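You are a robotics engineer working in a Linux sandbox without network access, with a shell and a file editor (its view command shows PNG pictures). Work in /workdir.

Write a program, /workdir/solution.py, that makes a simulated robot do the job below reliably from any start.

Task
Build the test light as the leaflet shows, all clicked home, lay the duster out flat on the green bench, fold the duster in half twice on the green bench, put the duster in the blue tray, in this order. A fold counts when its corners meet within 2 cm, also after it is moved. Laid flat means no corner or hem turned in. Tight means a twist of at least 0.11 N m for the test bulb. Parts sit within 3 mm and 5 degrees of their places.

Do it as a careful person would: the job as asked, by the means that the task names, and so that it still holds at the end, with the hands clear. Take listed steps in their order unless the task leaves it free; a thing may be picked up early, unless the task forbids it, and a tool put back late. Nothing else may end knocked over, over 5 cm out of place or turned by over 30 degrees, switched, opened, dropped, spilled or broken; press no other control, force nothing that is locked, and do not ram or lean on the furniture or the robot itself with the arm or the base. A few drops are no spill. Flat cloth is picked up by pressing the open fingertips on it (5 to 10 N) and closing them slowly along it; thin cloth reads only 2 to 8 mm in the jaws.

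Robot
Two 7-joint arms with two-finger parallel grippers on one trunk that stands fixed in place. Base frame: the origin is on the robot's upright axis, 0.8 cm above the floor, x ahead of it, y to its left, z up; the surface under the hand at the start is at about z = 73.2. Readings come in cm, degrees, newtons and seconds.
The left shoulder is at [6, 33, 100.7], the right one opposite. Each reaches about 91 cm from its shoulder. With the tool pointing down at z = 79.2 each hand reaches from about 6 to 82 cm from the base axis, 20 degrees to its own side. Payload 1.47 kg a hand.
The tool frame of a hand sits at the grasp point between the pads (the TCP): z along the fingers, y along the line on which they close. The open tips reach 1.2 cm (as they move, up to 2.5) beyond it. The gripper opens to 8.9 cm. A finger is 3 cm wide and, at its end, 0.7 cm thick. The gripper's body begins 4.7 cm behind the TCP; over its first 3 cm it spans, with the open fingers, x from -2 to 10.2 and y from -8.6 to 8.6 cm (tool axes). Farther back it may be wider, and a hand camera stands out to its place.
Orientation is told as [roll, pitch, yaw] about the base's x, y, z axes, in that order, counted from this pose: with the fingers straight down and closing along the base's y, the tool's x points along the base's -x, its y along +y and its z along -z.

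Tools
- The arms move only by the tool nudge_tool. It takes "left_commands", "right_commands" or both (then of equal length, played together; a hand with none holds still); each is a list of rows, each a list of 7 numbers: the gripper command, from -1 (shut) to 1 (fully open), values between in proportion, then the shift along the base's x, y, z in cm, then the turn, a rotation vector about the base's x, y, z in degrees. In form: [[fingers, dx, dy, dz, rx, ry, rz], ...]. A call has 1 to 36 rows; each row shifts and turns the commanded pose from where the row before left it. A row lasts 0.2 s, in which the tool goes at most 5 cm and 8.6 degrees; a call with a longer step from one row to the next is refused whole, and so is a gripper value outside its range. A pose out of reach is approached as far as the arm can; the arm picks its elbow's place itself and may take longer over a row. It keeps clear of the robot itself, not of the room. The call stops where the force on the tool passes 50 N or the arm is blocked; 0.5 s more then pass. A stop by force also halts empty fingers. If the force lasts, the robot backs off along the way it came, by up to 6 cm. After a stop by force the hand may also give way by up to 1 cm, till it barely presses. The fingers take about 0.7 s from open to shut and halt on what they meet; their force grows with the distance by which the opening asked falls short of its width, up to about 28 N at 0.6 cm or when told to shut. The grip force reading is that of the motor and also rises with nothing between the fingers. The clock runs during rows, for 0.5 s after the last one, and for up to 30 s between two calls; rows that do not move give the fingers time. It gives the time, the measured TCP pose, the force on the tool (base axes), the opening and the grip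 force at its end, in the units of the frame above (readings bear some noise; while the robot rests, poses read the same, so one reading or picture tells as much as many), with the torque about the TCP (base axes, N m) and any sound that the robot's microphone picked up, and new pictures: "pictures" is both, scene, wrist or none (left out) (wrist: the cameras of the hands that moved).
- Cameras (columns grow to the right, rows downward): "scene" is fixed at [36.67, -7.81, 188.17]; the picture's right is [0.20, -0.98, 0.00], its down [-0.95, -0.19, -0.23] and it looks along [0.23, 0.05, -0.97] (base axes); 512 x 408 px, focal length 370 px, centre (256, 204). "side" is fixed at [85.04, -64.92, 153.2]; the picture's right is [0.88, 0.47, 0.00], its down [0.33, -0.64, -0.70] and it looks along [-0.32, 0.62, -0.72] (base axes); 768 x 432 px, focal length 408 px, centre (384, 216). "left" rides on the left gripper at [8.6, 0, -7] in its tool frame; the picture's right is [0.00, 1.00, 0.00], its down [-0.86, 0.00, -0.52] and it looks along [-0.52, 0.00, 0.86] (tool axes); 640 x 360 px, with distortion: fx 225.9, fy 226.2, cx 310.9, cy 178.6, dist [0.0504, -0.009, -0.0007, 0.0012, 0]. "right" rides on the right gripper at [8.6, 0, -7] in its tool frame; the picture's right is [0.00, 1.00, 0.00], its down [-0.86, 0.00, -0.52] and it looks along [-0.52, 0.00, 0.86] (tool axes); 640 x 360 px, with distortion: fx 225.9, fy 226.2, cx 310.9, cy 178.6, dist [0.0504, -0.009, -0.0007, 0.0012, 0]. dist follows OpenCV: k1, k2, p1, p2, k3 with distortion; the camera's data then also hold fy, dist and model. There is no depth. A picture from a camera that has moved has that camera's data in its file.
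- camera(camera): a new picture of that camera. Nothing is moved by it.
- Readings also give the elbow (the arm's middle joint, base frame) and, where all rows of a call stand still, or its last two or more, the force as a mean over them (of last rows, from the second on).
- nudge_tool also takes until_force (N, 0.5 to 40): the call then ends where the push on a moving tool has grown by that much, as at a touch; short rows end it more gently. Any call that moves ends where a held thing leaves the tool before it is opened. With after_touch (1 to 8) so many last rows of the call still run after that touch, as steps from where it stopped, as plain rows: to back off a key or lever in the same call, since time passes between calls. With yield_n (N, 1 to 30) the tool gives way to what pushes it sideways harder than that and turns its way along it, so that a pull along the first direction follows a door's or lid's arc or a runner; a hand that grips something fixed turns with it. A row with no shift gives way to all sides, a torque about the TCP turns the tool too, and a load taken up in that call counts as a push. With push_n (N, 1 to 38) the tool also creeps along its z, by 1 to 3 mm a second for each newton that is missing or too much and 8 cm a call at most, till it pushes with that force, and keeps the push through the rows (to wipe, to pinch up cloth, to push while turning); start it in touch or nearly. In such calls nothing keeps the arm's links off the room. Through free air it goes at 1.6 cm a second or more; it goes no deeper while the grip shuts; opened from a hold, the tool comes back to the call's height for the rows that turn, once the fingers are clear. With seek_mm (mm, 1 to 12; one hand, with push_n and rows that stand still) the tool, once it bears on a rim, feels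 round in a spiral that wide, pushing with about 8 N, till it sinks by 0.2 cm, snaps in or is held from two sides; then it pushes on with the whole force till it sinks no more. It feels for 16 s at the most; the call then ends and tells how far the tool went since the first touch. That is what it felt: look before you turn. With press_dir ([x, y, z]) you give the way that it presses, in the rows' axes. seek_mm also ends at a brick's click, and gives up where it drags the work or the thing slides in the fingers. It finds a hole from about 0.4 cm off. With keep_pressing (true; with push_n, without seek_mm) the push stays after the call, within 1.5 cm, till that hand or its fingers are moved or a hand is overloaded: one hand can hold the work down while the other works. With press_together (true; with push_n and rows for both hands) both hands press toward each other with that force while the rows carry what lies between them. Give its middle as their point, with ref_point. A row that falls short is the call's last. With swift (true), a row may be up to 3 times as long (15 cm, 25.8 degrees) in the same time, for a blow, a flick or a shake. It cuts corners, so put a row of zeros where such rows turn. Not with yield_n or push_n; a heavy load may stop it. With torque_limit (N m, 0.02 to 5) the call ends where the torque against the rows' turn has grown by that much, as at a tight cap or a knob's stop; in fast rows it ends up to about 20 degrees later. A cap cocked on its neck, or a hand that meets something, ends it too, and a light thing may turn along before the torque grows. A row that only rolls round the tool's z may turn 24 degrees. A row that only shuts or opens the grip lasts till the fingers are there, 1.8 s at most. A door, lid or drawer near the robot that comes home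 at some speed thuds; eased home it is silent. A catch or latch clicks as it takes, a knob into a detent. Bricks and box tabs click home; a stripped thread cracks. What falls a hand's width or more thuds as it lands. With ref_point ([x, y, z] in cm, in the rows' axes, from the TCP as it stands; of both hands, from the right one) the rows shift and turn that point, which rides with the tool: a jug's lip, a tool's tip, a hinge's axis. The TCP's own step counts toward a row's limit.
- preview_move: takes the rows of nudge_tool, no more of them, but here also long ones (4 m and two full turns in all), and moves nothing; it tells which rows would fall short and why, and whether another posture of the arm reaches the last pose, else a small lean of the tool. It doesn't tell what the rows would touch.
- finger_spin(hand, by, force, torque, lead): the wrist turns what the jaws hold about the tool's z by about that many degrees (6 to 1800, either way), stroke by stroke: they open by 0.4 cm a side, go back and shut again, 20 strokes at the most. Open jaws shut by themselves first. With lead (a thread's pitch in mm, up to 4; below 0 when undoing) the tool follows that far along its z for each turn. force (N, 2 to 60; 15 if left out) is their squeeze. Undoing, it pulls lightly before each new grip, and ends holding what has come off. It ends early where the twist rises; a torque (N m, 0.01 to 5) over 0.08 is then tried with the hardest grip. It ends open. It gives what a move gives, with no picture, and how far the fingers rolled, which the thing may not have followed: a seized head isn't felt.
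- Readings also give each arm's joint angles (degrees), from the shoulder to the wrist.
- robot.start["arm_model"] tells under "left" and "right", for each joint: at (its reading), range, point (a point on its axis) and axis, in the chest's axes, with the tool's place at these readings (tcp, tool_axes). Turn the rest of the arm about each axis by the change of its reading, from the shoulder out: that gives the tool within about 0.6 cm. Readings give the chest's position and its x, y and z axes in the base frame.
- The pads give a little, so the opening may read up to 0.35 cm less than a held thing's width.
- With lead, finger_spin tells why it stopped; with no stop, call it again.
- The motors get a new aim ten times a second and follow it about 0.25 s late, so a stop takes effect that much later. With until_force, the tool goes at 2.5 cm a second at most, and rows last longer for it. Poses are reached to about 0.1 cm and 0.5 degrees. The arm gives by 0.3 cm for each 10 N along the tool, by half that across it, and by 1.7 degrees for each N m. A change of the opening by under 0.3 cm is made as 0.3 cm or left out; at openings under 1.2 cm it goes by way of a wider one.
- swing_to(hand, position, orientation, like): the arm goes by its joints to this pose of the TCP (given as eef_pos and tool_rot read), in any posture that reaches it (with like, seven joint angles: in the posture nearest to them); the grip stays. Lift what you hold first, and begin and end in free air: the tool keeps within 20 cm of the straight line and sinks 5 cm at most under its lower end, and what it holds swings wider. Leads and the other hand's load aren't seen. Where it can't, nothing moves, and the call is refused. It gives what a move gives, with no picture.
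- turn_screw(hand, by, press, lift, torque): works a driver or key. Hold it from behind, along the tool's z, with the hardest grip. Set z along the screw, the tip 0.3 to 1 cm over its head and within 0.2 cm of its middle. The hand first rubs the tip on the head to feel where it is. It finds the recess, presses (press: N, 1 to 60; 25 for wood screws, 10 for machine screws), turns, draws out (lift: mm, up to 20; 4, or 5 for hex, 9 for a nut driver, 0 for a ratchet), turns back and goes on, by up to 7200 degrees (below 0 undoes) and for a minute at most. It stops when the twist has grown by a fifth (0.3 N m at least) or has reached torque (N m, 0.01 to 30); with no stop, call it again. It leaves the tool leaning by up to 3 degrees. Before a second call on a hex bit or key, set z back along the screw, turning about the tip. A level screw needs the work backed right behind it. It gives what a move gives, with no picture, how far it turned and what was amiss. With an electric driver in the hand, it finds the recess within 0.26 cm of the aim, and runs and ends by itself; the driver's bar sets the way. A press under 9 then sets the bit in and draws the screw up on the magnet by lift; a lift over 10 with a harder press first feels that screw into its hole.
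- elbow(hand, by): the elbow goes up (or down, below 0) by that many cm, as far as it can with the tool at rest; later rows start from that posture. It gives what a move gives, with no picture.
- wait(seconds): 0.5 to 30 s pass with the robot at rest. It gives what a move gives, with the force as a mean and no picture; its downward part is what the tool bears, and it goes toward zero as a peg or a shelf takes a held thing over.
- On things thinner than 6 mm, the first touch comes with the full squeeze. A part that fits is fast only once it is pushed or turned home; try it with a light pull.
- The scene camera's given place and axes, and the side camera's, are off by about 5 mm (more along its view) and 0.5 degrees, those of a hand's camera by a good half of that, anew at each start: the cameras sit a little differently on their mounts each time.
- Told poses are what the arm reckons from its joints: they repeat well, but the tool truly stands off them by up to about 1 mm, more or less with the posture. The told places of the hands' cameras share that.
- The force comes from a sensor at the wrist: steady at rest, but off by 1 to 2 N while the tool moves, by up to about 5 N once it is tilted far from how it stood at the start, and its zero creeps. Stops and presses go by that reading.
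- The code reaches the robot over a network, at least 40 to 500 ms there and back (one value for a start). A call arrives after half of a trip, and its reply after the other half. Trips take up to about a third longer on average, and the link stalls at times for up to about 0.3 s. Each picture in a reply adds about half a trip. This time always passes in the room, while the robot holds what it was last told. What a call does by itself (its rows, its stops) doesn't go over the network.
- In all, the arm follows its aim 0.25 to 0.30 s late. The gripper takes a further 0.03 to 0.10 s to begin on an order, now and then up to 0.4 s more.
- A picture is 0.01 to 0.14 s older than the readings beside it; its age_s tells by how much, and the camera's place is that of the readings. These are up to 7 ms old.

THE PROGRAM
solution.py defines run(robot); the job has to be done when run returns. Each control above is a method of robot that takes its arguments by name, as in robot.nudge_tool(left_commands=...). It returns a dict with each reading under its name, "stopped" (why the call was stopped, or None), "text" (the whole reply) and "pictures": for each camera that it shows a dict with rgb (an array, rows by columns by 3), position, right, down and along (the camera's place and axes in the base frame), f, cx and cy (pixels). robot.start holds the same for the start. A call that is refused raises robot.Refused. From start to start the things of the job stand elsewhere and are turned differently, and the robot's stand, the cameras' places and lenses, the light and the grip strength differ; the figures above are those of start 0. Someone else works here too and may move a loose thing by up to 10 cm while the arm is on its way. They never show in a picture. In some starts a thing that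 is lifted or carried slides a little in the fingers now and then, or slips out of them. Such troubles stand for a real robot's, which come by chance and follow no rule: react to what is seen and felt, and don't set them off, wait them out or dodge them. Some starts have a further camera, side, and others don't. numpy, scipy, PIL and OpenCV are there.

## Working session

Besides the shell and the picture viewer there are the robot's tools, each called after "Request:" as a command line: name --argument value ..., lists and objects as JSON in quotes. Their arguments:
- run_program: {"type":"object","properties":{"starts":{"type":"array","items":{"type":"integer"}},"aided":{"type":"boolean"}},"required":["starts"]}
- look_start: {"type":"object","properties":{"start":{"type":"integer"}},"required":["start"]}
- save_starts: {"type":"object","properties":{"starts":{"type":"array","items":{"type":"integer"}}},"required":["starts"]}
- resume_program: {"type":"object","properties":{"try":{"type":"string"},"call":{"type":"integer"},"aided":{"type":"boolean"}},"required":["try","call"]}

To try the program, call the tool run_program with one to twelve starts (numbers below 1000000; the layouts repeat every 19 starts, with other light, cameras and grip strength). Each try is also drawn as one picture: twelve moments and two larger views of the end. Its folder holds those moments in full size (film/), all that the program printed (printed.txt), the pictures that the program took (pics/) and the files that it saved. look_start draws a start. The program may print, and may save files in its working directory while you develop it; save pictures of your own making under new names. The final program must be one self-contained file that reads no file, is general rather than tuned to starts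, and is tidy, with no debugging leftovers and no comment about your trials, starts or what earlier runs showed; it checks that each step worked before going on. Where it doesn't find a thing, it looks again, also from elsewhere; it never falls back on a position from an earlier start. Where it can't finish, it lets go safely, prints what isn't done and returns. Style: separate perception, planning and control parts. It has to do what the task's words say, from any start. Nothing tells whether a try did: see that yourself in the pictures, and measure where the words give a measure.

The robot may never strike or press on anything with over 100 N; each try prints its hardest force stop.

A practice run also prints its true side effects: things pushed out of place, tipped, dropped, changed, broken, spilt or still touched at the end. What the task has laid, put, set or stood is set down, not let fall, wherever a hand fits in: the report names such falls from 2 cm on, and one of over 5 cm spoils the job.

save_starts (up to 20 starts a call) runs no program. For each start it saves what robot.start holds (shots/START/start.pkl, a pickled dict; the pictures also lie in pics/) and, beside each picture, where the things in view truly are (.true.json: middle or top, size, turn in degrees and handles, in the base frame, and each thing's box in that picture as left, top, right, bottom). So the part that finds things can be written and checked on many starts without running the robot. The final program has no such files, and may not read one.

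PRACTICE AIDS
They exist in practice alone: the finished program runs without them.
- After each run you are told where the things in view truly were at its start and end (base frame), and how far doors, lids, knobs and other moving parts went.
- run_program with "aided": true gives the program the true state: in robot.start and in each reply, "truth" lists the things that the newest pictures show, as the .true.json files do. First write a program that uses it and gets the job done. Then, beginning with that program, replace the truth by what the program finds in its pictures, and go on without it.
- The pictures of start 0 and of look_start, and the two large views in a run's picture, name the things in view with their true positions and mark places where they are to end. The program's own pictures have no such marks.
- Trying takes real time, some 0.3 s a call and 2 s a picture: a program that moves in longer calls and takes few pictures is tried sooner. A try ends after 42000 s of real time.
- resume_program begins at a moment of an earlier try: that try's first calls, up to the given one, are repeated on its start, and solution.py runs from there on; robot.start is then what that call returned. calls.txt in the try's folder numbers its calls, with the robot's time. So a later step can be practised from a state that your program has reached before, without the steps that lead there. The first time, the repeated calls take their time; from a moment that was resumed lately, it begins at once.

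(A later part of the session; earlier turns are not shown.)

```bash
cd /workdir && cat src/00_head.py src/10_models.py; awk 'length>130{c++} length>140{d++} END{print c,d}' solution.py
```

```text
"""Build the test light, lay the duster flat, fold it twice and put it in the tray.

Lengths are in cm and angles in degrees. Poses are 4x4 matrices. All planning is done in the
work frame: its origin lies on the bench top under the middle of the test light's board,
x points to the back of the bench, y to the left and z up.
"""
import itertools
import re
from contextlib import contextmanager, suppress
from copy import copy
from dataclasses import dataclass
from functools import cached_property

import cv2
import numpy as np
from scipy import ndimage, optimize
from scipy.spatial import ConvexHull, cKDTree
from scipy.spatial.transform import Rotation

# ======================================================================================
# Geometry
# ======================================================================================

UP = np.array([0.0, 0.0, 1.0])
BACK = np.array([1.0, 0.0])
TOOL_DOWN = np.diag([-1.0, 1.0, -1.0])


class Failure(Exception):
    """A step of the job can't be finished."""


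class Mishap(Exception):
    """One action went wrong; the step may look again and go on."""


class NoWay(Mishap):
    """No clear way leads to a pose."""


class Refusal(Mishap):
    """The robot refused a call and moved nothing."""


def unit(v):
    v = np.asarray(v, float)
    return v / np.maximum(np.linalg.norm(v, axis=-1, keepdims=True), 1e-12)


def length(v):
    return np.linalg.norm(v, axis=-1)


def wrap(angle):
    return (angle + 180) % 360 - 180


def bearing(v):
    v = np.asarray(v)
    return np.degrees(np.arctan2(v[..., 1], v[..., 0]))


def heading(angle):
    a = np.radians(angle)
    return np.stack([np.cos(a), np.sin(a)], -1)


def at_height(xy, z):
    xy = np.asarray(xy, float)[..., :2]
    return np.concatenate([xy, np.zeros_like(xy[..., :1]) + np.asarray(z)[..., None]], -1)


def turn(vector):
    return Rotation.from_rotvec(np.asarray(vector, float), degrees=True).as_matrix()


def turn_vector(rotation):
    return Rotation.from_matrix(rotation).as_rotvec(degrees=True)


def pose_of(position=(0, 0, 0), rotation=np.eye(3)):
    position, rotation = np.asarray(position, float), np.asarray(rotation, float)
    pose = np.zeros(np.broadcast_shapes(position.shape[:-1], rotation.shape[:-2]) + (4, 4))
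    pose[..., :3, :3], pose[..., :3, 3], pose[..., 3, 3] = rotation, position, 1
    return pose


def inverse(pose):
    return np.linalg.inv(pose)


def apply(pose, points):
    return np.asarray(points, float) @ pose[:3, :3].T + pose[:3, 3]


def shifted(pose, offset):
    return pose_of(offset) @ pose


def raised(pose, dz):
    return shifted(pose, UP * dz)


def attitude(azimuth, lean=(0, 0)):
    """Tool rotation: the camera side faces `azimuth`, the fingers lean by the level vector `lean`."""
    return turn([lean[1], -lean[0], 0]) @ turn(UP * (azimuth + 180)) @ TOOL_DOWN


def azimuth_and_lean(rotation):
    axis = rotation[:3, 2]
    lean = unit(axis[:2]) * np.degrees(np.arctan2(length(axis[:2]), -axis[2]))
    return bearing(turn([-lean[1], lean[0], 0]) @ rotation[:3, 0]), lean


def grid(low, high, step):
    """Points of a level raster, indexed [x, y]."""
    return np.stack(np.meshgrid(*(np.arange(a, b + step / 2, step) for a, b in zip(low, high)), indexing="ij"), -1)


# ======================================================================================
# Shapes of the gripper, the kit, the duster and the tray
# ======================================================================================

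TIME_LIMIT = 2700  # Seconds on the robot's clock.
FULL_OPENING = 8.88
PAD_HALF_WIDTH = 1.55
ARM_STIFFNESS = 4.5e4  # N cm per radian, about the shoulder.
BOARD_SIZE = np.array([9.0, 18.0, 2.2])
RIM_TOP = 2.8
USUAL_BENCH_HEIGHT = 74
BULB_PITCH = 0.36
TIGHT_TWIST = 0.11  # N m.
DUSTER_SIDE = 27.4
FOLDED_LENGTHS = 27.3, 13.2  # The duster's least length after one and two folds.
TUG_OPENING, TURN_OPENING = 1.5, 7.5
THIN_OVERHANG, THICK_OVERHANG = 1.45, 1.75  # How far a single and a folded hem jut over the bench's edge to be scooped up.
CORNER_INSETS = 1.7, 4.5, 7  # How far from its side the flat duster is held; the less the better.
STOW_ASIDE = 3.0  # How far from the middle of its hem the folded duster is held.
GRIP_DEPTH = 2.2  # How much of the duster a scoop takes between the fingers.
GRIP_READINGS = (0.1, 0.28), (0.172, 0.33), (0.28, 0.5)  # What the jaws read on a smooth hem after no, one and two folds.
HEM_RUN = 3.0  # How far the hands have gone when the lower hem of the hanging duster comes to rest.
PRESS_HEIGHT = 0.4  # From here the fingertips feel their way down onto the cloth.
TRAY_SIDE, TRAY_HEIGHT, TRAY_FLOOR = 20.0, 2.8, 0.4
CLUTTER_EDGE_HEIGHT, CLUTTER_HEIGHT = 3.6, 7
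LEAFLET_HEIGHT, LEAFLET_SLOPE = 28, 2.5
BACK_ROW = 44  # From this far behind the bench's front edge, things may rise as the leaflet does.


def tip_reach(opening):
    """How far the fingertips stand beyond the TCP."""
    return np.interp(opening, [0, 2.2, 3.3, 4.39, 5.5, 6.68, 7.8, 8.88], [2.5, 2.54, 2.48, 2.37, 2.2, 1.96, 1.63, 1.22])


def tips_at(point, rotation, opening=0.0):
    """The tool pose that puts the fingertips at a point."""
    return pose_of(np.asarray(point, float) - rotation[..., :3, 2] * tip_reach(opening), rotation[..., :3, :3])


def gripper_boxes(opening):
    """Low and high corners of boxes round one half of the gripper; the other half is mirrored in y."""
    tip, pad = tip_reach(opening), opening / 2
    return np.array([[(-PAD_HALF_WIDTH, pad, tip - 4), (PAD_HALF_WIDTH, pad + 0.68, tip)],
                     [(-0.9, pad, tip - 4), (0.9, pad + 1.25, tip - 0.85)],
                     [(-1.4, pad, tip - 5.2), (1.4, pad + 2.4, tip - 3.9)],
                     [(-1.3, 0.6 * pad, -8.5), (1.3, min(pad + 4.9, 8.6), tip - 5.2)],
                     [(-3.4, -1, -26), (3.4, 5.1, -4.3)],
                     [(-6, -1, -26), (5, 3.5, -7.4)],
                     [(5, -1, -12), (11.8, 1.9, -6)]])


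def box(low, high):
    return np.array(list(itertools.product(*zip(low, high))), float)


def slab(size_x, size_y, bottom, top):
    return box((-size_x / 2, -size_y / 2, bottom), (size_x / 2, size_y / 2, top))


def lathe(*profile, angles=range(0, 360, 15)):
    """Corners of a body turned about z from (height, radius) pairs."""
    return np.concatenate([at_height(heading(np.array(angles)) * radius, z) for z, radius in profile])


def tube(inner, outer, bottom, top):
    return [lathe(*itertools.product((bottom, top), (inner, outer)), angles=(a, a + 10, a + 20)) for a in range(0, 360, 20)]


def fence(size_x, size_y, wall, bottom, top):
    x, y = size_x / 2, size_y / 2
    walls = box((x, -y, bottom), (x + wall, y, top)), box((-x, y, bottom), (x, y + wall, top))
    return [corners * [side, side, 1] for side in (1, -1) for corners in walls]


def skin(pieces, step=0.4):
    """Points spread over the faces of convex pieces."""
    points = []
    for piece in pieces:
        count = int(length(np.ptp(piece, axis=0)) / step) + 1
        weights = np.array([(i, j, count - i - j) for i in range(count + 1) for j in range(count + 1 - i)]) / count
        points.append((weights @ piece[ConvexHull(piece).simplices]).reshape(-1, 3))
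    points = np.concatenate(points)
    return points[np.unique(np.round(points / step), axis=0, return_index=True)[1]]


@dataclass(eq=False)
class Part:
    """A part of the kit. Its frame has the origin under its middle and z up, as it sits in the test light."""

    name: str
    pieces: list
    colour: str
    seat: np.ndarray
    grip_height: float
    is_round: bool = True
    is_marked: bool = True
    tilts: tuple = (0, 90, 180)
    seat_floor: float = 0.85
    seat_depth: float = 0.6

    def __post_init__(self):
        self.corners = np.concatenate(self.pieces)
        self.size = np.ptp(self.corners, axis=0)
        self.skin = skin(self.pieces)

    def middle(self, pose):
        return pose[..., :3, 3] + pose[..., :3, 2] * self.size[2] / 2

    def at(self, pose):
        return [apply(pose, piece) for piece in self.pieces]

    def resting(self, place, yaw, tilt):
        """Its pose on the bench top; when it lies, its foot points along `yaw`."""
        rotation = turn(UP * (yaw - 90)) @ turn([tilt, 0, 0])
        lowest = (self.corners @ rotation[2]).min()
        return pose_of(at_height(place[:2] - rotation[:2, 2] * self.size[2] / 2, -lowest), rotation)

    def reversed(self, pose):
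        """The lying pose turned end for end."""
        return pose_of(self.middle(pose), turn(UP * 180)) @ shifted(pose, -self.middle(pose))


def tilt_of(pose):
    return np.degrees(np.arccos(np.clip(pose[..., 2, 2], -1, 1)))


GLOBE_RADIUS, GLOBE_HEIGHT = 2.25, 5.55
GLOBE = lathe(*[(GLOBE_HEIGHT + z, r) for z, r in heading(np.arange(8, 180, 20.5)) * GLOBE_RADIUS])
HOLDER = Part("bulb holder", [lathe((0, 1.9), (1.8, 1.9)), lathe((1.8, 1.65), (4, 1.65))], "brown",
              pose_of((0, 5.2, 2.2)), 3.3)
HOLDER_TOP = HOLDER.seat[2, 3] + HOLDER.size[2]
RING = Part("skirt ring", tube(1.8, 2.3, 0, 1.8), "pale", pose_of((0, 5.2, 4.0)), 1.4,
            is_marked=False, tilts=(0,), seat_floor=0.15, seat_depth=2.2)
BULB = Part("test bulb", [lathe((0, 0.6), (0.2, 1.25), (2.4, 1.25)), lathe((2.4, 1.3), (4.6, 2.03)), GLOBE], "pale",
            pose_of((0, 5.2, 4.75)), GLOBE_HEIGHT, is_marked=False, tilts=(0, 80), seat_depth=1.45)
SWITCH = Part("switch", [slab(4, 2.2, 0, 2.0), slab(2.4, 1.3, 2.0, 2.3)], "pale",
              pose_of((0, -0.5, 2.2)), 1.7, is_round=False)
FUSE = Part("fuse bridge", [slab(3.6, 1.4, 0, 2.15)], "black",
            pose_of((2, -5.8, 2.2), turn(UP * 90)), 1.7, is_round=False)
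PROBE = Part("probe terminal", [lathe((0, 0.7), (2.2, 0.7))], "blue", pose_of((-2, -7, 2.2)), 1.7)
NEON = Part("pilot neon", [lathe((0, 0.7), (1.55, 0.7), (1.88, 0.5), (2.06, 0.1))], "red",
            pose_of((-2, -4, 2.2)), 1.3, is_marked=False, tilts=(0, 90))
KIT = (HOLDER, RING, BULB, SWITCH, FUSE, PROBE, NEON)
BOARD = slab(*BOARD_SIZE[:2], 0, BOARD_SIZE[2])
STAND = skin([box((0, -14, -31), (9.7, 14, -26.7)), slab(12, 12, -26.7, 6)], 1.5)  # An arm's foot, from its shoulder.
OTHER_ARM = np.concatenate([STAND, skin([lathe((-16, 10.5), (14, 10.5))], 1.5)])
GRIPPER_SKIN = skin([box(*corners) * [1, side, 1] for corners in gripper_boxes(0) for side in (1, -1)], 1)
TRAY = slab(TRAY_SIDE, TRAY_SIDE, 0, TRAY_HEIGHT)
TRAY_SKIN = skin(fence(TRAY_SIDE - 1, TRAY_SIDE - 1, 0.5, 0, TRAY_HEIGHT), 0.6)


def support(places):
    """The height of what a part rests on: the board's top or the bench."""
    return np.all(np.abs(np.asarray(places)[..., :2]) < BOARD_SIZE[:2] / 2, -1) * BOARD_SIZE[2]


def is_in_seat(part, pose):
    """Whether the part stands in its seat, be it clicked home or not."""
    point = UP * (GLOBE_HEIGHT if part is BULB else part.size[2] / 2)
    offset = apply(pose, point) - apply(part.seat, point)
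    if part is BULB:
        return length(offset[:2]) < 1.6 and abs(offset[2]) < 1.2
    return length(offset[:2]) < 0.35 and abs(offset[2]) < 0.55 and tilt_of(pose) < 14


def rim(part, wall):
    """The pale rim round a part's seat on the board."""
    width, depth = part.size[:2] + 0.12
    height = RIM_TOP - BOARD_SIZE[2]
    pieces = tube(width / 2, width / 2 + wall, 0, height) if part.is_round else fence(width, depth, wall, 0, height)
    return [apply(part.seat, piece) for piece in pieces]


RIMS = {part: rim(part, 0.6 if part is HOLDER else 0.3) for part in (HOLDER, SWITCH, FUSE, PROBE, NEON)}
RIM_PIECES = [piece for pieces in RIMS.values() for piece in pieces]
BOARD_SKIN = skin([BOARD] + RIM_PIECES)
TIGHT_BULB = pose_of((0, 5.2, 4.05))


13 
```

```bash
cd /workdir && cat src/20_view.py src/24_board.py src/30_cloth.py
```

```text
# ======================================================================================
# Perception
# ======================================================================================


class View:
    """One picture with the camera that took it, placed in the work frame."""

    def __init__(self, picture, pose, tool=None, opening=None):
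        self.rgb = np.ascontiguousarray(picture["rgb"])
        self.focal = np.array([picture["f"], picture.get("fy", picture["f"])])
        self.centre = np.array([picture["cx"], picture["cy"]])
        self.distortion = np.array(picture.get("dist", np.zeros(5)), float)
        self.pose, self.tool, self.opening = pose, tool, opening

    @staticmethod
    def told_pose(picture):
        axes = np.column_stack([picture["right"], picture["down"], picture["along"]])
        return pose_of(picture["position"], turn(turn_vector(axes)))

    def placed_in(self, frame):
        """The same view, told in another frame."""
        view = copy(self)
        view.pose, view.tool = inverse(frame) @ self.pose, None if self.tool is None else inverse(frame) @ self.tool
        return view

    @property
    def eye(self):
        return self.pose[:3, 3]

    def project(self, points):
        local = (np.asarray(points, float) - self.eye) @ self.pose[:3, :3]
        x, y = np.moveaxis(local[..., :2] / np.maximum(local[..., 2:], 0.2), -1, 0)
        k1, k2, p1, p2, k3 = self.distortion
        r = np.minimum(x * x + y * y, 4)
        gain = 1 + r * (k1 + r * (k2 + r * k3)) + 2 * np.clip(p1 * y + p2 * x, -0.1, 0.1)
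        return np.stack([x * gain + p2 * r, y * gain + p1 * r], -1) * self.focal + self.centre

    def rays(self, pixels):
        flat = ((np.asarray(pixels, float) - self.centre) / self.focal).reshape(-1, 1, 2)
        ideal = cv2.undistortPoints(flat, np.eye(3), self.distortion).reshape(np.shape(pixels))
        return unit(at_height(ideal, 1)) @ self.pose[:3, :3].T

    def on_level(self, pixels, z):
        """Where the pixels' rays meet the level plane at height z."""
        rays = self.rays(pixels)
        return self.eye + rays * (z - self.eye[2]) / np.minimum(rays[..., 2:], -1e-3)

    @cached_property
    def unhidden(self):
        """1 where the picture shows the room, 0 where the hand's own fingers are in the way."""
        mask = np.ones(self.rgb.shape[:2], np.uint8)
        if self.tool is not None:
            for corners, side in itertools.product(gripper_boxes(self.opening)[:5], (1, -1)):
                pixels = self.project(apply(self.tool, box(*corners) * [1, side, 1]))
                cv2.fillConvexPoly(mask, cv2.convexHull(np.clip(pixels, -4000, 4000).astype(np.int32)), 0)
        return cv2.erode(mask, np.ones((9, 9), np.uint8), borderValue=0).astype(np.float32)

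    @cached_property
    def colours(self):
        """A mask for each colour name. Colours are judged against the bench's green, which evens out the light."""
        red, green, blue = np.moveaxis(np.log(cv2.GaussianBlur(self.rgb.astype(np.float32), (0, 0), 0.7) + 6), -1, 0)
        shades = np.stack([red - green, blue - green, green])
        bench = np.all(np.abs(shades[:2] + 0.24) < 0.22, 0) & (shades[0] + shades[1] < -0.25) & (green > 3.6)
        usual = np.median(shades[:, bench], 1) if bench.sum() > 2000 else np.array([-0.17, -0.21, 4.75])
        warmth, blueness, light = shades - usual[:, None, None]
        masks = {"green": (warmth < 0.115 + 0.12 * np.minimum(light + 0.7, 0)) & (np.abs(blueness + 0.08) < 0.32),
                 "blue": (blueness - warmth > 0.45) & (light > -1.8),
                 "red": (warmth > 0.8) & (warmth + light > -0.6) & (blueness > -0.4),
                 "yellow": (blueness < -0.4) & (warmth + 0.3 * blueness < 0.33)}
        rest = ~np.any(list(masks.values()), 0)
        masks["wood"] = rest & (warmth > 0.42) & (blueness < -0.1) & (light > -1.0)
        masks["brown"] = rest & ~(masks["wood"] & (light > 3 * blueness - 0.1)) & ((warmth > 0.25) & (light < 0.1) | (light < -1.7))
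        masks["black"] = rest & (warmth < 0.28) & (light < np.minimum(6 * (blueness - 0.13), 0).clip(-0.8))
        masks["pale"] = rest & (warmth < 0.34) & (np.abs(blueness) < 0.25) & (light > -0.85)
        masks["pale"] = masks["pale"] * np.where(masks["black"], 0.4, 1)
        mirroring = (warmth < 0.36) & (light < surroundings(light) - 0.8)
        masks["black"] = fill_marks(masks["black"] | mirroring, masks["yellow"])
        return {name: (mask * self.unhidden).astype(np.float32) for name, mask in masks.items()}

    def sample(self, image, points, outside=0.0):
        """Values of an image of this view at the given points."""
        pixels = self.project(points).astype(np.float32)
        table = pixels.reshape(-1, pixels.shape[-2], 2)
        values = cv2.remap(image, table, None, cv2.INTER_LINEAR, borderValue=(outside,) * 4)
        return values.reshape(pixels.shape[:-1] + image.shape[2:])

    def window(self, points, margin):
        """Left, top, width and height of the part of the picture round the points."""
        pixels = np.clip(self.project(points), -margin, np.array(self.rgb.shape[1::-1]) + margin)
        return tuple(int(v) for v in (*(pixels.min(0) - margin), *(np.ptp(pixels, axis=0) + 2 * margin)))

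    def silhouette(self, pieces, window):
        """How much of each pixel of the window the convex pieces cover."""
        canvas = np.zeros((4 * window[3], 4 * window[2]), np.uint8)
        pixels = np.clip((self.project(np.concatenate(pieces)) - window[:2]) * 4 + 1.5, -1e4, 1e4)
        for corners in np.split(np.round(16 * pixels).astype(np.int32), np.cumsum([len(p) for p in pieces])[:-1]):
            cv2.fillConvexPoly(canvas, cv2.convexHull(corners), 255, shift=4)
        return cv2.resize(canvas, window[2:], interpolation=cv2.INTER_AREA) / np.float32(255)

    def outside(self, pieces, margin=2):
        """1 in all pixels that are clear of the convex pieces by the margin."""
        if not len(pieces):
            return np.ones_like(self.unhidden)
        covered = self.silhouette(pieces, (0, 0, *self.unhidden.shape[::-1]))
        return cv2.erode(1 - covered, np.ones((2 * margin + 1,) * 2))


def surroundings(light):
    """The usual brightness round each pixel."""
    small = cv2.resize(np.clip(50 * (light + 3), 0, 255).astype(np.uint8), None, fx=0.25, fy=0.25, interpolation=cv2.INTER_AREA)
    return cv2.resize(cv2.medianBlur(small, 31), light.shape[::-1]) / 50 - 3


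def fill_marks(mask, marks):
    """The mask with those of its holes filled that hold a mark."""
    holes, _ = ndimage.label(ndimage.binary_fill_holes(ndimage.binary_closing(mask, iterations=2)) & ~mask)
    return mask | (holes > 0) & np.isin(holes, holes[marks])


def cut_out(image, window):
    return cv2.warpAffine(image, np.float32([[1, 0, -window[0]], [0, 1, -window[1]]]), window[2:])


def find_board(views, low, high, heights, yaws, cell):
    """The pose of the wooden rectangle that is most like the board, and the share of it that is seen."""
    places, best = grid(low, high, cell), (-np.inf, None)
    offsets = grid((-13, -13), (13, 13), cell)
    for height in heights:
        points = at_height(places, height + 0.8 * BOARD_SIZE[2])  # Its sides add to its outline.
        wood, green = (sum(view.sample(view.colours[name], points) for view in views) for name in ("wood", "green"))
        wood, green = (layer / np.maximum(wood + green, 1) for layer in (wood, green))
        for yaw in yaws:
            beyond = np.max(np.abs(offsets @ turn(UP * yaw)[:2, :2]) - BOARD_SIZE[:2] / 2, -1)
            inside = np.clip(0.5 - beyond / cell, 0, 1)
            likeness = (cv2.filter2D(wood, -1, 2 * inside - (beyond < 2.5), borderType=cv2.BORDER_CONSTANT)
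                        - cv2.filter2D(green, -1, inside)) / inside.sum()
            index = np.unravel_index(np.argmax(likeness), likeness.shape)
            if likeness[index] > best[0]:
                best = likeness[index], pose_of(at_height(places[index], height), turn(UP * yaw))
    return best[::-1]


def match_rims(view, pieces, reach):
    """The shift in pixels from where the rims should be in the view to where they are, and how well they match."""
    left, top, width, height = window = view.window(np.concatenate(pieces), 4)
    tops = [piece[piece[:, 2] > RIM_TOP - 0.01] for piece in pieces]
    template = 0.45 * view.silhouette(pieces, window) + 0.55 * view.silhouette(tops, window)
    if np.sum(template * cut_out(view.unhidden, window)) <= 0.97 * template.sum():
        return np.zeros(2), 0
    area = cut_out(view.rgb[..., 2], (left - reach, top - reach, width + 2 * reach, height + 2 * reach))
    match = cv2.matchTemplate(area.astype(np.float32), cv2.GaussianBlur(template, (0, 0), 0.8), cv2.TM_CCOEFF_NORMED)
    _, best, _, (x, y) = cv2.minMaxLoc(match[1:-1, 1:-1])
    before, at, after = np.stack([match[y + 1, x:x + 3], match[y:y + 3, x + 1]], 1)
    return np.array([x, y]) + 1 - reach + (after - before) / np.maximum(4 * at - 2 * (before + after), 1e-6), best


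def calibrate(views, told_mount):
    """Fits the board's pose and the camera's mount to the rims in one hand's views, and corrects the views."""
    tools = [view.tool for view in views]

    def place(guess):
        board, mount = pose_of(guess[:3], turn(UP * guess[3])), told_mount @ pose_of(guess[4:7], turn(guess[7:]))
        for view, tool in zip(views, tools):
            view.tool = inverse(board) @ tool
            view.pose = view.tool @ mount
        return board, mount

    def misses(guess):
        place(guess)
        return np.concatenate([view.project(point) - pixel for view, point, pixel in sightings] + [guess[4:]]) / 0.3

    guess = np.zeros(10)
    for reach in (18, 6, 3):
        place(guess)
        sightings = []
        for view, (part, pieces) in itertools.product(views, RIMS.items()):
            shift, match = match_rims(view, pieces, reach)
            point = at_height(part.seat[:3, 3], RIM_TOP)
            if match > 0.6:
                sightings.append((view, point, view.project(point) + shift))
        if len(sightings) < min(3 * len(views), 12):
            raise Mishap("the board's seats aren't seen clearly")
        guess = optimize.least_squares(misses, guess, loss="soft_l1", f_scale=2).x
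    if np.median(np.abs(misses(guess))) > 2:
        raise Mishap("the pictures of the board disagree")
    return place(guess)


class Outline:
    """The outline of the duster or the tray, seen from above."""

    CELL = 0.125

    def __init__(self, places, patch, seen):
        contour = max(cv2.findContours(patch.astype(np.uint8), cv2.RETR_EXTERNAL, cv2.CHAIN_APPROX_NONE)[0], key=len)[:, 0]
        disc = (length(grid((-2.5, -2.5), (2.5, 2.5), self.CELL)) <= 2.5).astype(np.float32)
        edge = contour[:, 1], contour[:, 0]
        self.points, self.middle, self.area = places[edge], places[patch].mean(0), patch.sum() * self.CELL ** 2
        self.hidden = self.points[~ndimage.binary_erosion(seen, iterations=4, border_value=1)[edge]]
        sums = cv2.filter2D(at_height(places, 1) * patch[..., None], -1, disc / disc.sum())[edge]
        self.sharpness = 1 - 2 * sums[:, 2]
        self.inward = unit(sums[:, :2] / sums[:, 2:] - self.points)
        self.yaw = cv2.minAreaRect(self.points.astype(np.float32))[2]

    @classmethod
    def find(cls, views, colour, height, low, high):
        """The largest patch of that colour within the rectangle, or None."""
        places = grid(low, high, cls.CELL)
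        points = at_height(places, height)
        own = sum(view.sample(view.colours[colour], points) for view in views)
        seen = sum(view.sample(view.unhidden, points) for view in views)
        patches, count = ndimage.label(ndimage.binary_opening(own > 0.5 * seen))
        sizes = np.bincount(patches.ravel())[1:] * cls.CELL ** 2
        if not count or sizes.max() < 40:
            return None
        return cls(places, ndimage.binary_fill_holes(patches == np.argmax(sizes) + 1), seen > 0.5)

    def axes(self, direction=(1, 0)):
        """The direction of the sides that is nearest to the given one, and the one to the left of it."""
        yaw = self.yaw + 90 * np.round((bearing(direction) - self.yaw) / 90)
        return heading(np.array([yaw, yaw + 90]))

    def corners(self, direction=(1, 0)):
        """The corners as seen along that direction, indexed [behind or ahead, left or right]."""
        diagonals = np.array([[(-1, 1), (-1, -1)], [(1, 1), (1, -1)]]) @ self.axes(direction)
        return self.points[np.argmax(diagonals @ self.points.T, -1)]

    def corner_near(self, place, direction):
        """The corner within 9 cm of the place that points in that direction, or None."""
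        near = self.points[length(self.points - place) < 9]
        return near[np.argmax(near @ direction)] if len(near) else None

    def spans(self, direction=(1, 0)):
        """Where the outline begins and ends along that direction, from its middle, in six lanes from left to right."""
        along, across = self.axes(direction) @ (self.points - self.middle).T
        lanes = np.linspace(across.max() - 2.2, across.min() + 2.2, 6)
        return np.array([np.percentile(along[np.abs(across - lane) < 0.5], (25, 75)) for lane in lanes])

    def ends(self, direction, least):
        """The middles of the side behind and of the side ahead. They are `least` apart even if the side behind droops."""
        behind, ahead = np.median(self.spans(direction), 0)
        return self.middle + np.outer((min(behind, ahead - least), ahead), self.axes(direction)[0])

    def is_seen_in(self, view, colour):
        """Whether the view shows the outline where it was, be it thin or thick there."""
        inside, outside = (np.array([at_height(self.points + self.inward * depth, z) for z in (0, 1.2)]) for depth in (0.7, -0.9))
        wrong = view.sample(view.colours["green"], inside).min(0) + view.sample(view.colours[colour], outside).min(0)
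        return wrong.sum() < 0.2 * view.sample(view.unhidden, inside[0]).sum() + 1


def is_flat(duster, allowance):
    """Whether the duster has its full size everywhere and four sharp corners. The allowance is for corners that curl."""
    if duster.area < 0.945 * DUSTER_SIDE ** 2:
        return False
    widths = np.diff([duster.spans(axis) for axis in duster.axes()])
    sharpness = [duster.sharpness[length(duster.points - corner) < 0.6].max() for corner in duster.corners().reshape(4, 2)]
    return widths.min() > 0.955 * DUSTER_SIDE and min(sharpness) > 0.33 - 0.05 * allowance


def is_folded(duster, folds):
    """Whether the duster has the shape that the folds give it; each is the direction in which its crease lies."""
    sizes = np.array([DUSTER_SIDE / 2, DUSTER_SIDE / len(folds)])
    if abs(duster.area / sizes.prod() - 1) > 0.2:
        return False
    excess = np.diff([duster.spans(axis) for axis in duster.axes(folds[0])])[..., 0] - sizes[:, None]
    return np.median(excess, 1).min() > -2 and excess.max() < 2
```

```bash
cd /workdir && sed -n 1,169p src/50_grasp.py; sed -n 187,220p src/50_grasp.py; python - <<'E'
import ast,re,collections
s=open('solution.py').read(); t=ast.parse(s); names=set()
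for n in ast.walk(t):
    if isinstance(n,(ast.FunctionDef,ast.ClassDef)): names.add(n.name)
    elif isinstance(n,ast.Name) and isinstance(n.ctx,ast.Store): names.add(n.id)
    elif isinstance(n,ast.Attribute) and isinstance(n.ctx,ast.Store): names.add(n.attr)
    elif isinstance(n,ast.arg): names.add(n.arg)
    elif isinstance(n,ast.alias): names.add(n.asname or n.name)
w=collections.Counter(re.findall(r'\w+',s)); print('UNUSED',[n for n in names if w[n]<2])
for f in ast.walk(t):
    if isinstance(f,ast.FunctionDef):
        st={n.id for n in ast.walk(f) if isinstance(n,ast.Name) and isinstance(n.ctx,ast.Store)}|{a.arg for a in f.args.args}; ld={n.id for n in ast.walk(f) if isinstance(n,ast.Name) and isinstance(n.ctx,ast.Load)}
        if st-ld-{'_','self'}: print(f.name,st-ld-{'_','self'})
E
```

```text
@dataclass
class Transfer:
    """How one hand takes a part and sets it down elsewhere."""

    start: np.ndarray
    goal: np.ndarray
    grip: np.ndarray  # The tool's pose in the part's frame.
    width: float
    opening: float
    into_seat: bool


def closing_lines(part, pose):
    """The nearly level directions in which the jaws can close on the part, each with its width."""
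    axes = pose[:3, :3].T
    if not part.is_round:
        lines = list(zip(axes, part.size))
    elif abs(axes[2, 2]) > 0.85:
        lines = [(unit(np.cross(axes[2], at_height(heading(angle), 0))), part.size[0]) for angle in range(0, 180, 15)]
    else:
        across = unit(np.cross(axes[2], UP))
        lines = [(across, part.size[0]), (axes[2], part.size[2])]
        if part is BULB:
            lines = [(turn(axes[2] * roll) @ across, part.size[0]) for roll in (0, 18, -18, 30, -30)]
    return [(side * line, width) for line, width in lines for side in (1, -1) if abs(line[2]) < 0.52]


class TransferPlanner:
    """Plans the next step that brings a part nearer to its seat."""

    PITCHES = (0, 8, -8, 16, -16, 24, -24, 33, -33, 45, 52, 57, 61)

    def __init__(self, scene, hand, part, pose):
        self.scene, self.hand, self.part, self.pose = scene, hand, part, pose
        self.space = scene.space(without=[part], more=[hand.stands])

    def progress(self, next_hand):
        """Straight into the seat if the part is upright; else stood up or, from upside down, laid down. Or None."""
        tilt, axis = tilt_of(self.pose), self.pose[:3, 2]
        transfer = self.search(lambda line: [axis], None) if tilt < 40 or self.part is BULB else None
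        if transfer or tilt < 10 or self.part is BULB:
            return transfer
        if tilt > 130:
            return self.search(lambda line: [np.cross(line, axis), np.cross(axis, line)], self.free_spots(next_hand))
        return self.search(lambda line: [axis], self.free_spots(next_hand))

    def relocations(self, next_hand):
        """Transfers that only move the part to another spot, or turn it round there."""
        for spot in self.free_spots(next_hand):
            transfer = self.search(lambda line: [UP], [spot])
            if transfer and np.abs(apply(transfer.goal, self.part.corners) - apply(self.pose, self.part.corners)).max() > 1:
                yield transfer

    def step(self, next_hand):
        """A transfer that is progress, or else one after which the next hand can make progress. Or None."""
        return self.progress(next_hand) or next(
            (transfer for transfer in self.relocations(next_hand)
             if TransferPlanner(self.scene, next_hand, self.part, transfer.goal).progress(next_hand)), None)

    def free_spots(self, next_hand):
        """A few roomy places on the bench, within easy reach of the hand that is to go on from there."""
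        places = grid((self.scene.low[0] + 5, -14), (19, 32), 1.5).reshape(-1, 2)
        places = places[support(places) == 0]
        footprints = cKDTree(self.space.points[:, :2])
        behind = places - heading(next_hand.outward(places)) * np.array([6, 12])[:, None, None]
        costs = (length(places - self.pose[:2, 3]) / 30 - np.minimum(footprints.query(places)[0], 7)
                 - np.minimum(footprints.query(behind)[0].min(0), 7) / 2 + np.maximum(self.scene.low[0] + 14 - places[:, 0], 0) / 3)
        for hand in (self.hand, next_hand):
            costs += np.maximum(np.abs(length(places - hand.shoulder[:2]) - 54) - 10, 0) / 3
        spots = []
        for place in places[np.argsort(costs)]:
            if len(spots) < 5 and footprints.query(place)[0] > 3.5 and all(length(place - spot) > 6 for spot in spots):
                spots.append(place)
        return [(spot, self.righting_costs(next_hand, spot)) for spot in spots]

    def righting_costs(self, hand, spot):
        """How hard it is to stand up a part that lies on the spot, for each direction in which its foot may point."""
        yaws = range(0, 360, 15)
        picks = np.array([tips_at(at_height(spot, 1.5), attitude(yaw, heading(yaw) * 57)) for yaw in yaws])
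        costs = np.maximum(*(self.space.strain(hand, raised(picks, dz)) for dz in (0, 4)))
        gaps = self.space.clearance(picks, self.part.size[0] + 1.8)
        costs += np.where(gaps > 0.5, 2 * np.maximum(2 - gaps, 0), np.inf)
        return dict(zip(yaws, costs + 3 * np.isinf(np.roll(costs, 1) + np.roll(costs, -1))))

    def pad_pose(self, rotation, width, upward, floor, offset=0.0, lift=0.0):
        """The tool pose that grips the part with the pads clear of its support, both now and when `upward` is up.

        Also tells how far inside the pads' edges the part's grip point lies.
        """
        corners, line = apply(self.pose, self.part.corners), rotation[:, 1]
        height = self.part.grip_height if tilt_of(self.pose) < 130 else self.part.size[2] - self.part.grip_height
        point = apply(self.pose, UP * height)
        point += line * ((self.part.middle(self.pose) - point) @ line)
        tips = point + rotation @ [offset, 0, 1.3 - lift]
        for direction, gap in ((UP, 0.15 + lift), (upward, floor)):
            lowest = tips @ direction - np.abs(direction @ rotation[:, :2]) @ [PAD_HALF_WIDTH, width / 2 + 1.4]
            tips += direction * max((corners @ direction).min() + gap - lowest, 0)
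        across, _, along = (tips - point) @ rotation
        return tips_at(tips, rotation, width), min(along, PAD_HALF_WIDTH - abs(across))

    def clear_pick(self, rotation, width, upward, floor, least_depth):
        """The best pose, opening and cost of a grip in this attitude, or None if no such grip is clear."""
        best = None
        for lift, offset, slack in itertools.product((0, 0.35, 0.7), (0, 0.6, -0.6, 1.1, -1.1, 1.42, -1.42), (1.8, 0.9)):
            pick, depth = self.pad_pose(rotation, width, upward, floor, offset, lift)
            cost = 2 * max(0.9 - depth, 0) + 1.5 * abs(offset) + lift + 1.8 - slack
            if depth > least_depth and (best is None or cost < best[2]):
                gap = self.space.clearance([raised(pick, dz) for dz in (0, 1.5, 3.5)], width + slack).min()
                cost += 4 * max(0.8 - gap, 0)
                if gap > 0.15 and (best is None or cost < best[2]):
                    best = pick, width + slack, cost
        return best

    def goals(self, righting, spots):
        """Poses in which the part may be set down after that turn, each with a cost."""
        part, rotation = self.part, righting @ self.pose[:3, :3]
        if spots is None:
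            first = bearing(part.seat[:3, 0]) - bearing(rotation[:, 0])
            return [(pose_of(part.seat[:3, 3], turn(UP * (first + yaw)) @ rotation), 0)
                    for yaw in range(0, 360, 15 if part.is_round else 180)]
        goals, lies = [], abs(rotation[2, 2]) < 0.5
        for rank, (spot, yaws) in enumerate(spots):
            for yaw, cost in yaws.items():
                turned = turn(UP * (yaw - bearing(-rotation[:, 2]))) @ rotation
                place = at_height(spot - turned[:2, 2] * part.size[2] / 2, -(part.corners @ turned[2]).min())
                goals.append((pose_of(place, turned), 0.5 * rank + (cost if lies else 0)))
        return goals

    def search(self, stance, spots):
        """The best transfer to one of the spots, or into the seat if there are none.

        `stance` gives, for a closing line, the directions that may point up afterwards.
        """
        floor = self.part.seat_floor if spots is None else min(0.15, self.part.grip_height - 1.5)
        least_depth = 0.75 * (spots is None and self.part is BULB)  # A globe shifts in a shallower grip.
        attitudes = []
        for (line, width), pitch in itertools.product(closing_lines(self.part, self.pose), self.PITCHES):
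            fingers = turn(line * pitch) @ unit(line * line[2] - UP)
            for upward in stance(line):
                lean = np.degrees(np.arccos(np.clip(-fingers @ upward, -1, 1)))
                if abs(line @ upward) < 0.52 and lean < (26 if spots is None and self.part is not BULB else 62):
                    rotation = np.column_stack([np.cross(line, fingers), line, fingers])
                    cost = (abs(pitch) + lean) / (12 if spots is None else 30) + 3 * abs(line[2])
                    attitudes.append(((rotation, width, upward, floor), cost))
        if not attitudes:
            return None
        picks = np.array([self.pad_pose(*grip)[0] for grip, _ in attitudes])
        efforts = np.maximum(*(self.space.strain(self.hand, raised(picks, dz)) for dz in (0, 4)))
        efforts += [cost for _, cost in attitudes]
        stack = [HOLDER, RING, BULB]
        room = self.scene.space(stack if self.part in stack else [self.part], board=False) if spots is None else self.space
        best, lowest = None, np.inf
        for index in np.argsort(efforts):
            grip = attitudes[index][0]
            found = efforts[index] + 0.5 < lowest and self.clear_pick(*grip, least_depth)
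            if not found:
                continue
            pick, opening, cost = found
            goals = self.goals(Rotation.align_vectors([UP], [grip[2]])[0].as_matrix(), spots)
            places = np.array([goal @ inverse(self.pose) @ pick for goal, _ in goals]).reshape(-1, 4, 4)
            costs = [efforts[index] + cost + extra for _, extra in goals]
            options = np.stack([places, raised(places, 2), raised(places, 4)], 1)
            choice, cost = room.best(self.hand, options, costs, grip[1] + 0.9, 0.2, 0.8, lowest)
            if choice is not None:
                best = Transfer(self.pose, goals[choice][0], inverse(self.pose) @ pick, grip[1], opening, spots is None)
                lowest = cost
        return best


def plan_press(space, hand, point, opening):
    """A pose with the fingertips on the point, upright or leaning sideways so that their edge stays level."""
    poses, costs = [], []
    for azimuth, lean in itertools.product(range(0, 360, 15), (0, 8, -8, 16, -16)):
        side = heading(azimuth + 90)
        edge = at_height(side * 0.5 * np.sign(lean), np.radians(abs(lean)) * (0.7 + opening / 2))
        poses.append(tips_at(point + edge, attitude(azimuth, side * lean), opening))
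        costs.append(abs(lean) / 5)
    poses = np.array(poses)
    choice, _ = space.best(hand, np.stack([poses, raised(poses, 2)], 1), costs, opening, 0.4)
    if choice is None:
        raise Mishap("the hand can't get at the part to press it")
    return poses[choice]


def plan_stroke(space, hand, globe):
    """The attitudes of the longest clockwise turn that the hand can make round the bulb's globe, 8 degrees apart."""
    outward = hand.outward(globe)
    for lean in (0, 8, 16, 24):
        rotations = turn(np.arange(136, -137, -8)[:, None] * UP) @ attitude(outward, heading(outward) * lean)
        poses = globe_grip(globe, rotations)
        free = np.isfinite(space.strain(hand, raised(poses, 1))) & (space.clearance(raised(poses, -1), 6.5) > 0.5)
        runs, count = ndimage.label(free)
        longest = runs == np.argmax(np.bincount(runs)[1:]) + 1 if count else free
        if longest.sum() > 14:
            return rotations[longest]
    raise Mishap("the hand has no room to turn the bulb")


def globe_grip(globe, rotation):
    return tips_at(globe + 1.4 * rotation[..., 2], rotation, 2 * GLOBE_RADIUS)


UNUSED ['on_level']
```

```bash
cd /workdir && python - <<'E'
import sys; sys.path.insert(0,'dev')
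from ed import *
sub('20','''    def rays(self, pixels):
        flat = ((np.asarray(pixels, float) - self.centre) / self.focal).reshape(-1, 1, 2)
        ideal = cv2.undistortPoints(flat, np.eye(3), self.distortion).reshape(np.shape(pixels))
        return unit(at_height(ideal, 1)) @ self.pose[:3, :3].T

    def on_level(self, pixels, z):
        """Where the pixels' rays meet the level plane at height z."""
        rays = self.rays(pixels)
        return self.eye + rays * (z - self.eye[2]) / np.minimum(rays[..., 2:], -1e-3)

''','')
open('dev/hooks.py','a').write('''
def _rays(self, pixels):
    flat = ((np.asarray(pixels, float) - self.centre) / self.focal).reshape(-1, 1, 2)
    return unit(at_height(cv2.undistortPoints(flat, np.eye(3), self.distortion).reshape(np.shape(pixels)), 1)) @ self.pose[:3, :3].T
def _on_level(self, pixels, z):
    rays = self.rays(pixels); return self.eye + rays * (z - self.eye[2]) / np.minimum(rays[..., 2:], -1e-3)
View.rays,View.on_level=_rays,_on_level
''')
E
./build.sh; grep -n "rays\|on_level" solution.py; awk 'length>130{print FILENAME":"FNR": "length}' src/*.py; python dev/s0.py 0 14 | tail -3
```

```text
src/20_view.py:63: 132
src/45_space.py:52: 135
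src/50_grasp.py:67: 132
src/55_fold.py:69: 131
src/55_fold.py:113: 137
src/55_fold.py:120: 133
src/55_fold.py:125: 137
src/55_fold.py:216: 140
src/55_fold.py:265: 135
src/55_fold.py:269: 132
src/60_hand.py:223: 131
src/80_duster.py:101: 135
src/90_run.py:16: 137
0 0 0.82 [ 0.4  0.2 -0.2] 1 [-22. -60.] [50. 68.] 9776 28 ok z36 c3.0 e15 ok z35 c3.0 e86
14 14 0.84 [ 0.2 -0.2 -0.7] 1 [-24. -60.] [49. 68.] 9677 28 ok z35 c3.0 e9 ok z31 c3.0 e87
```

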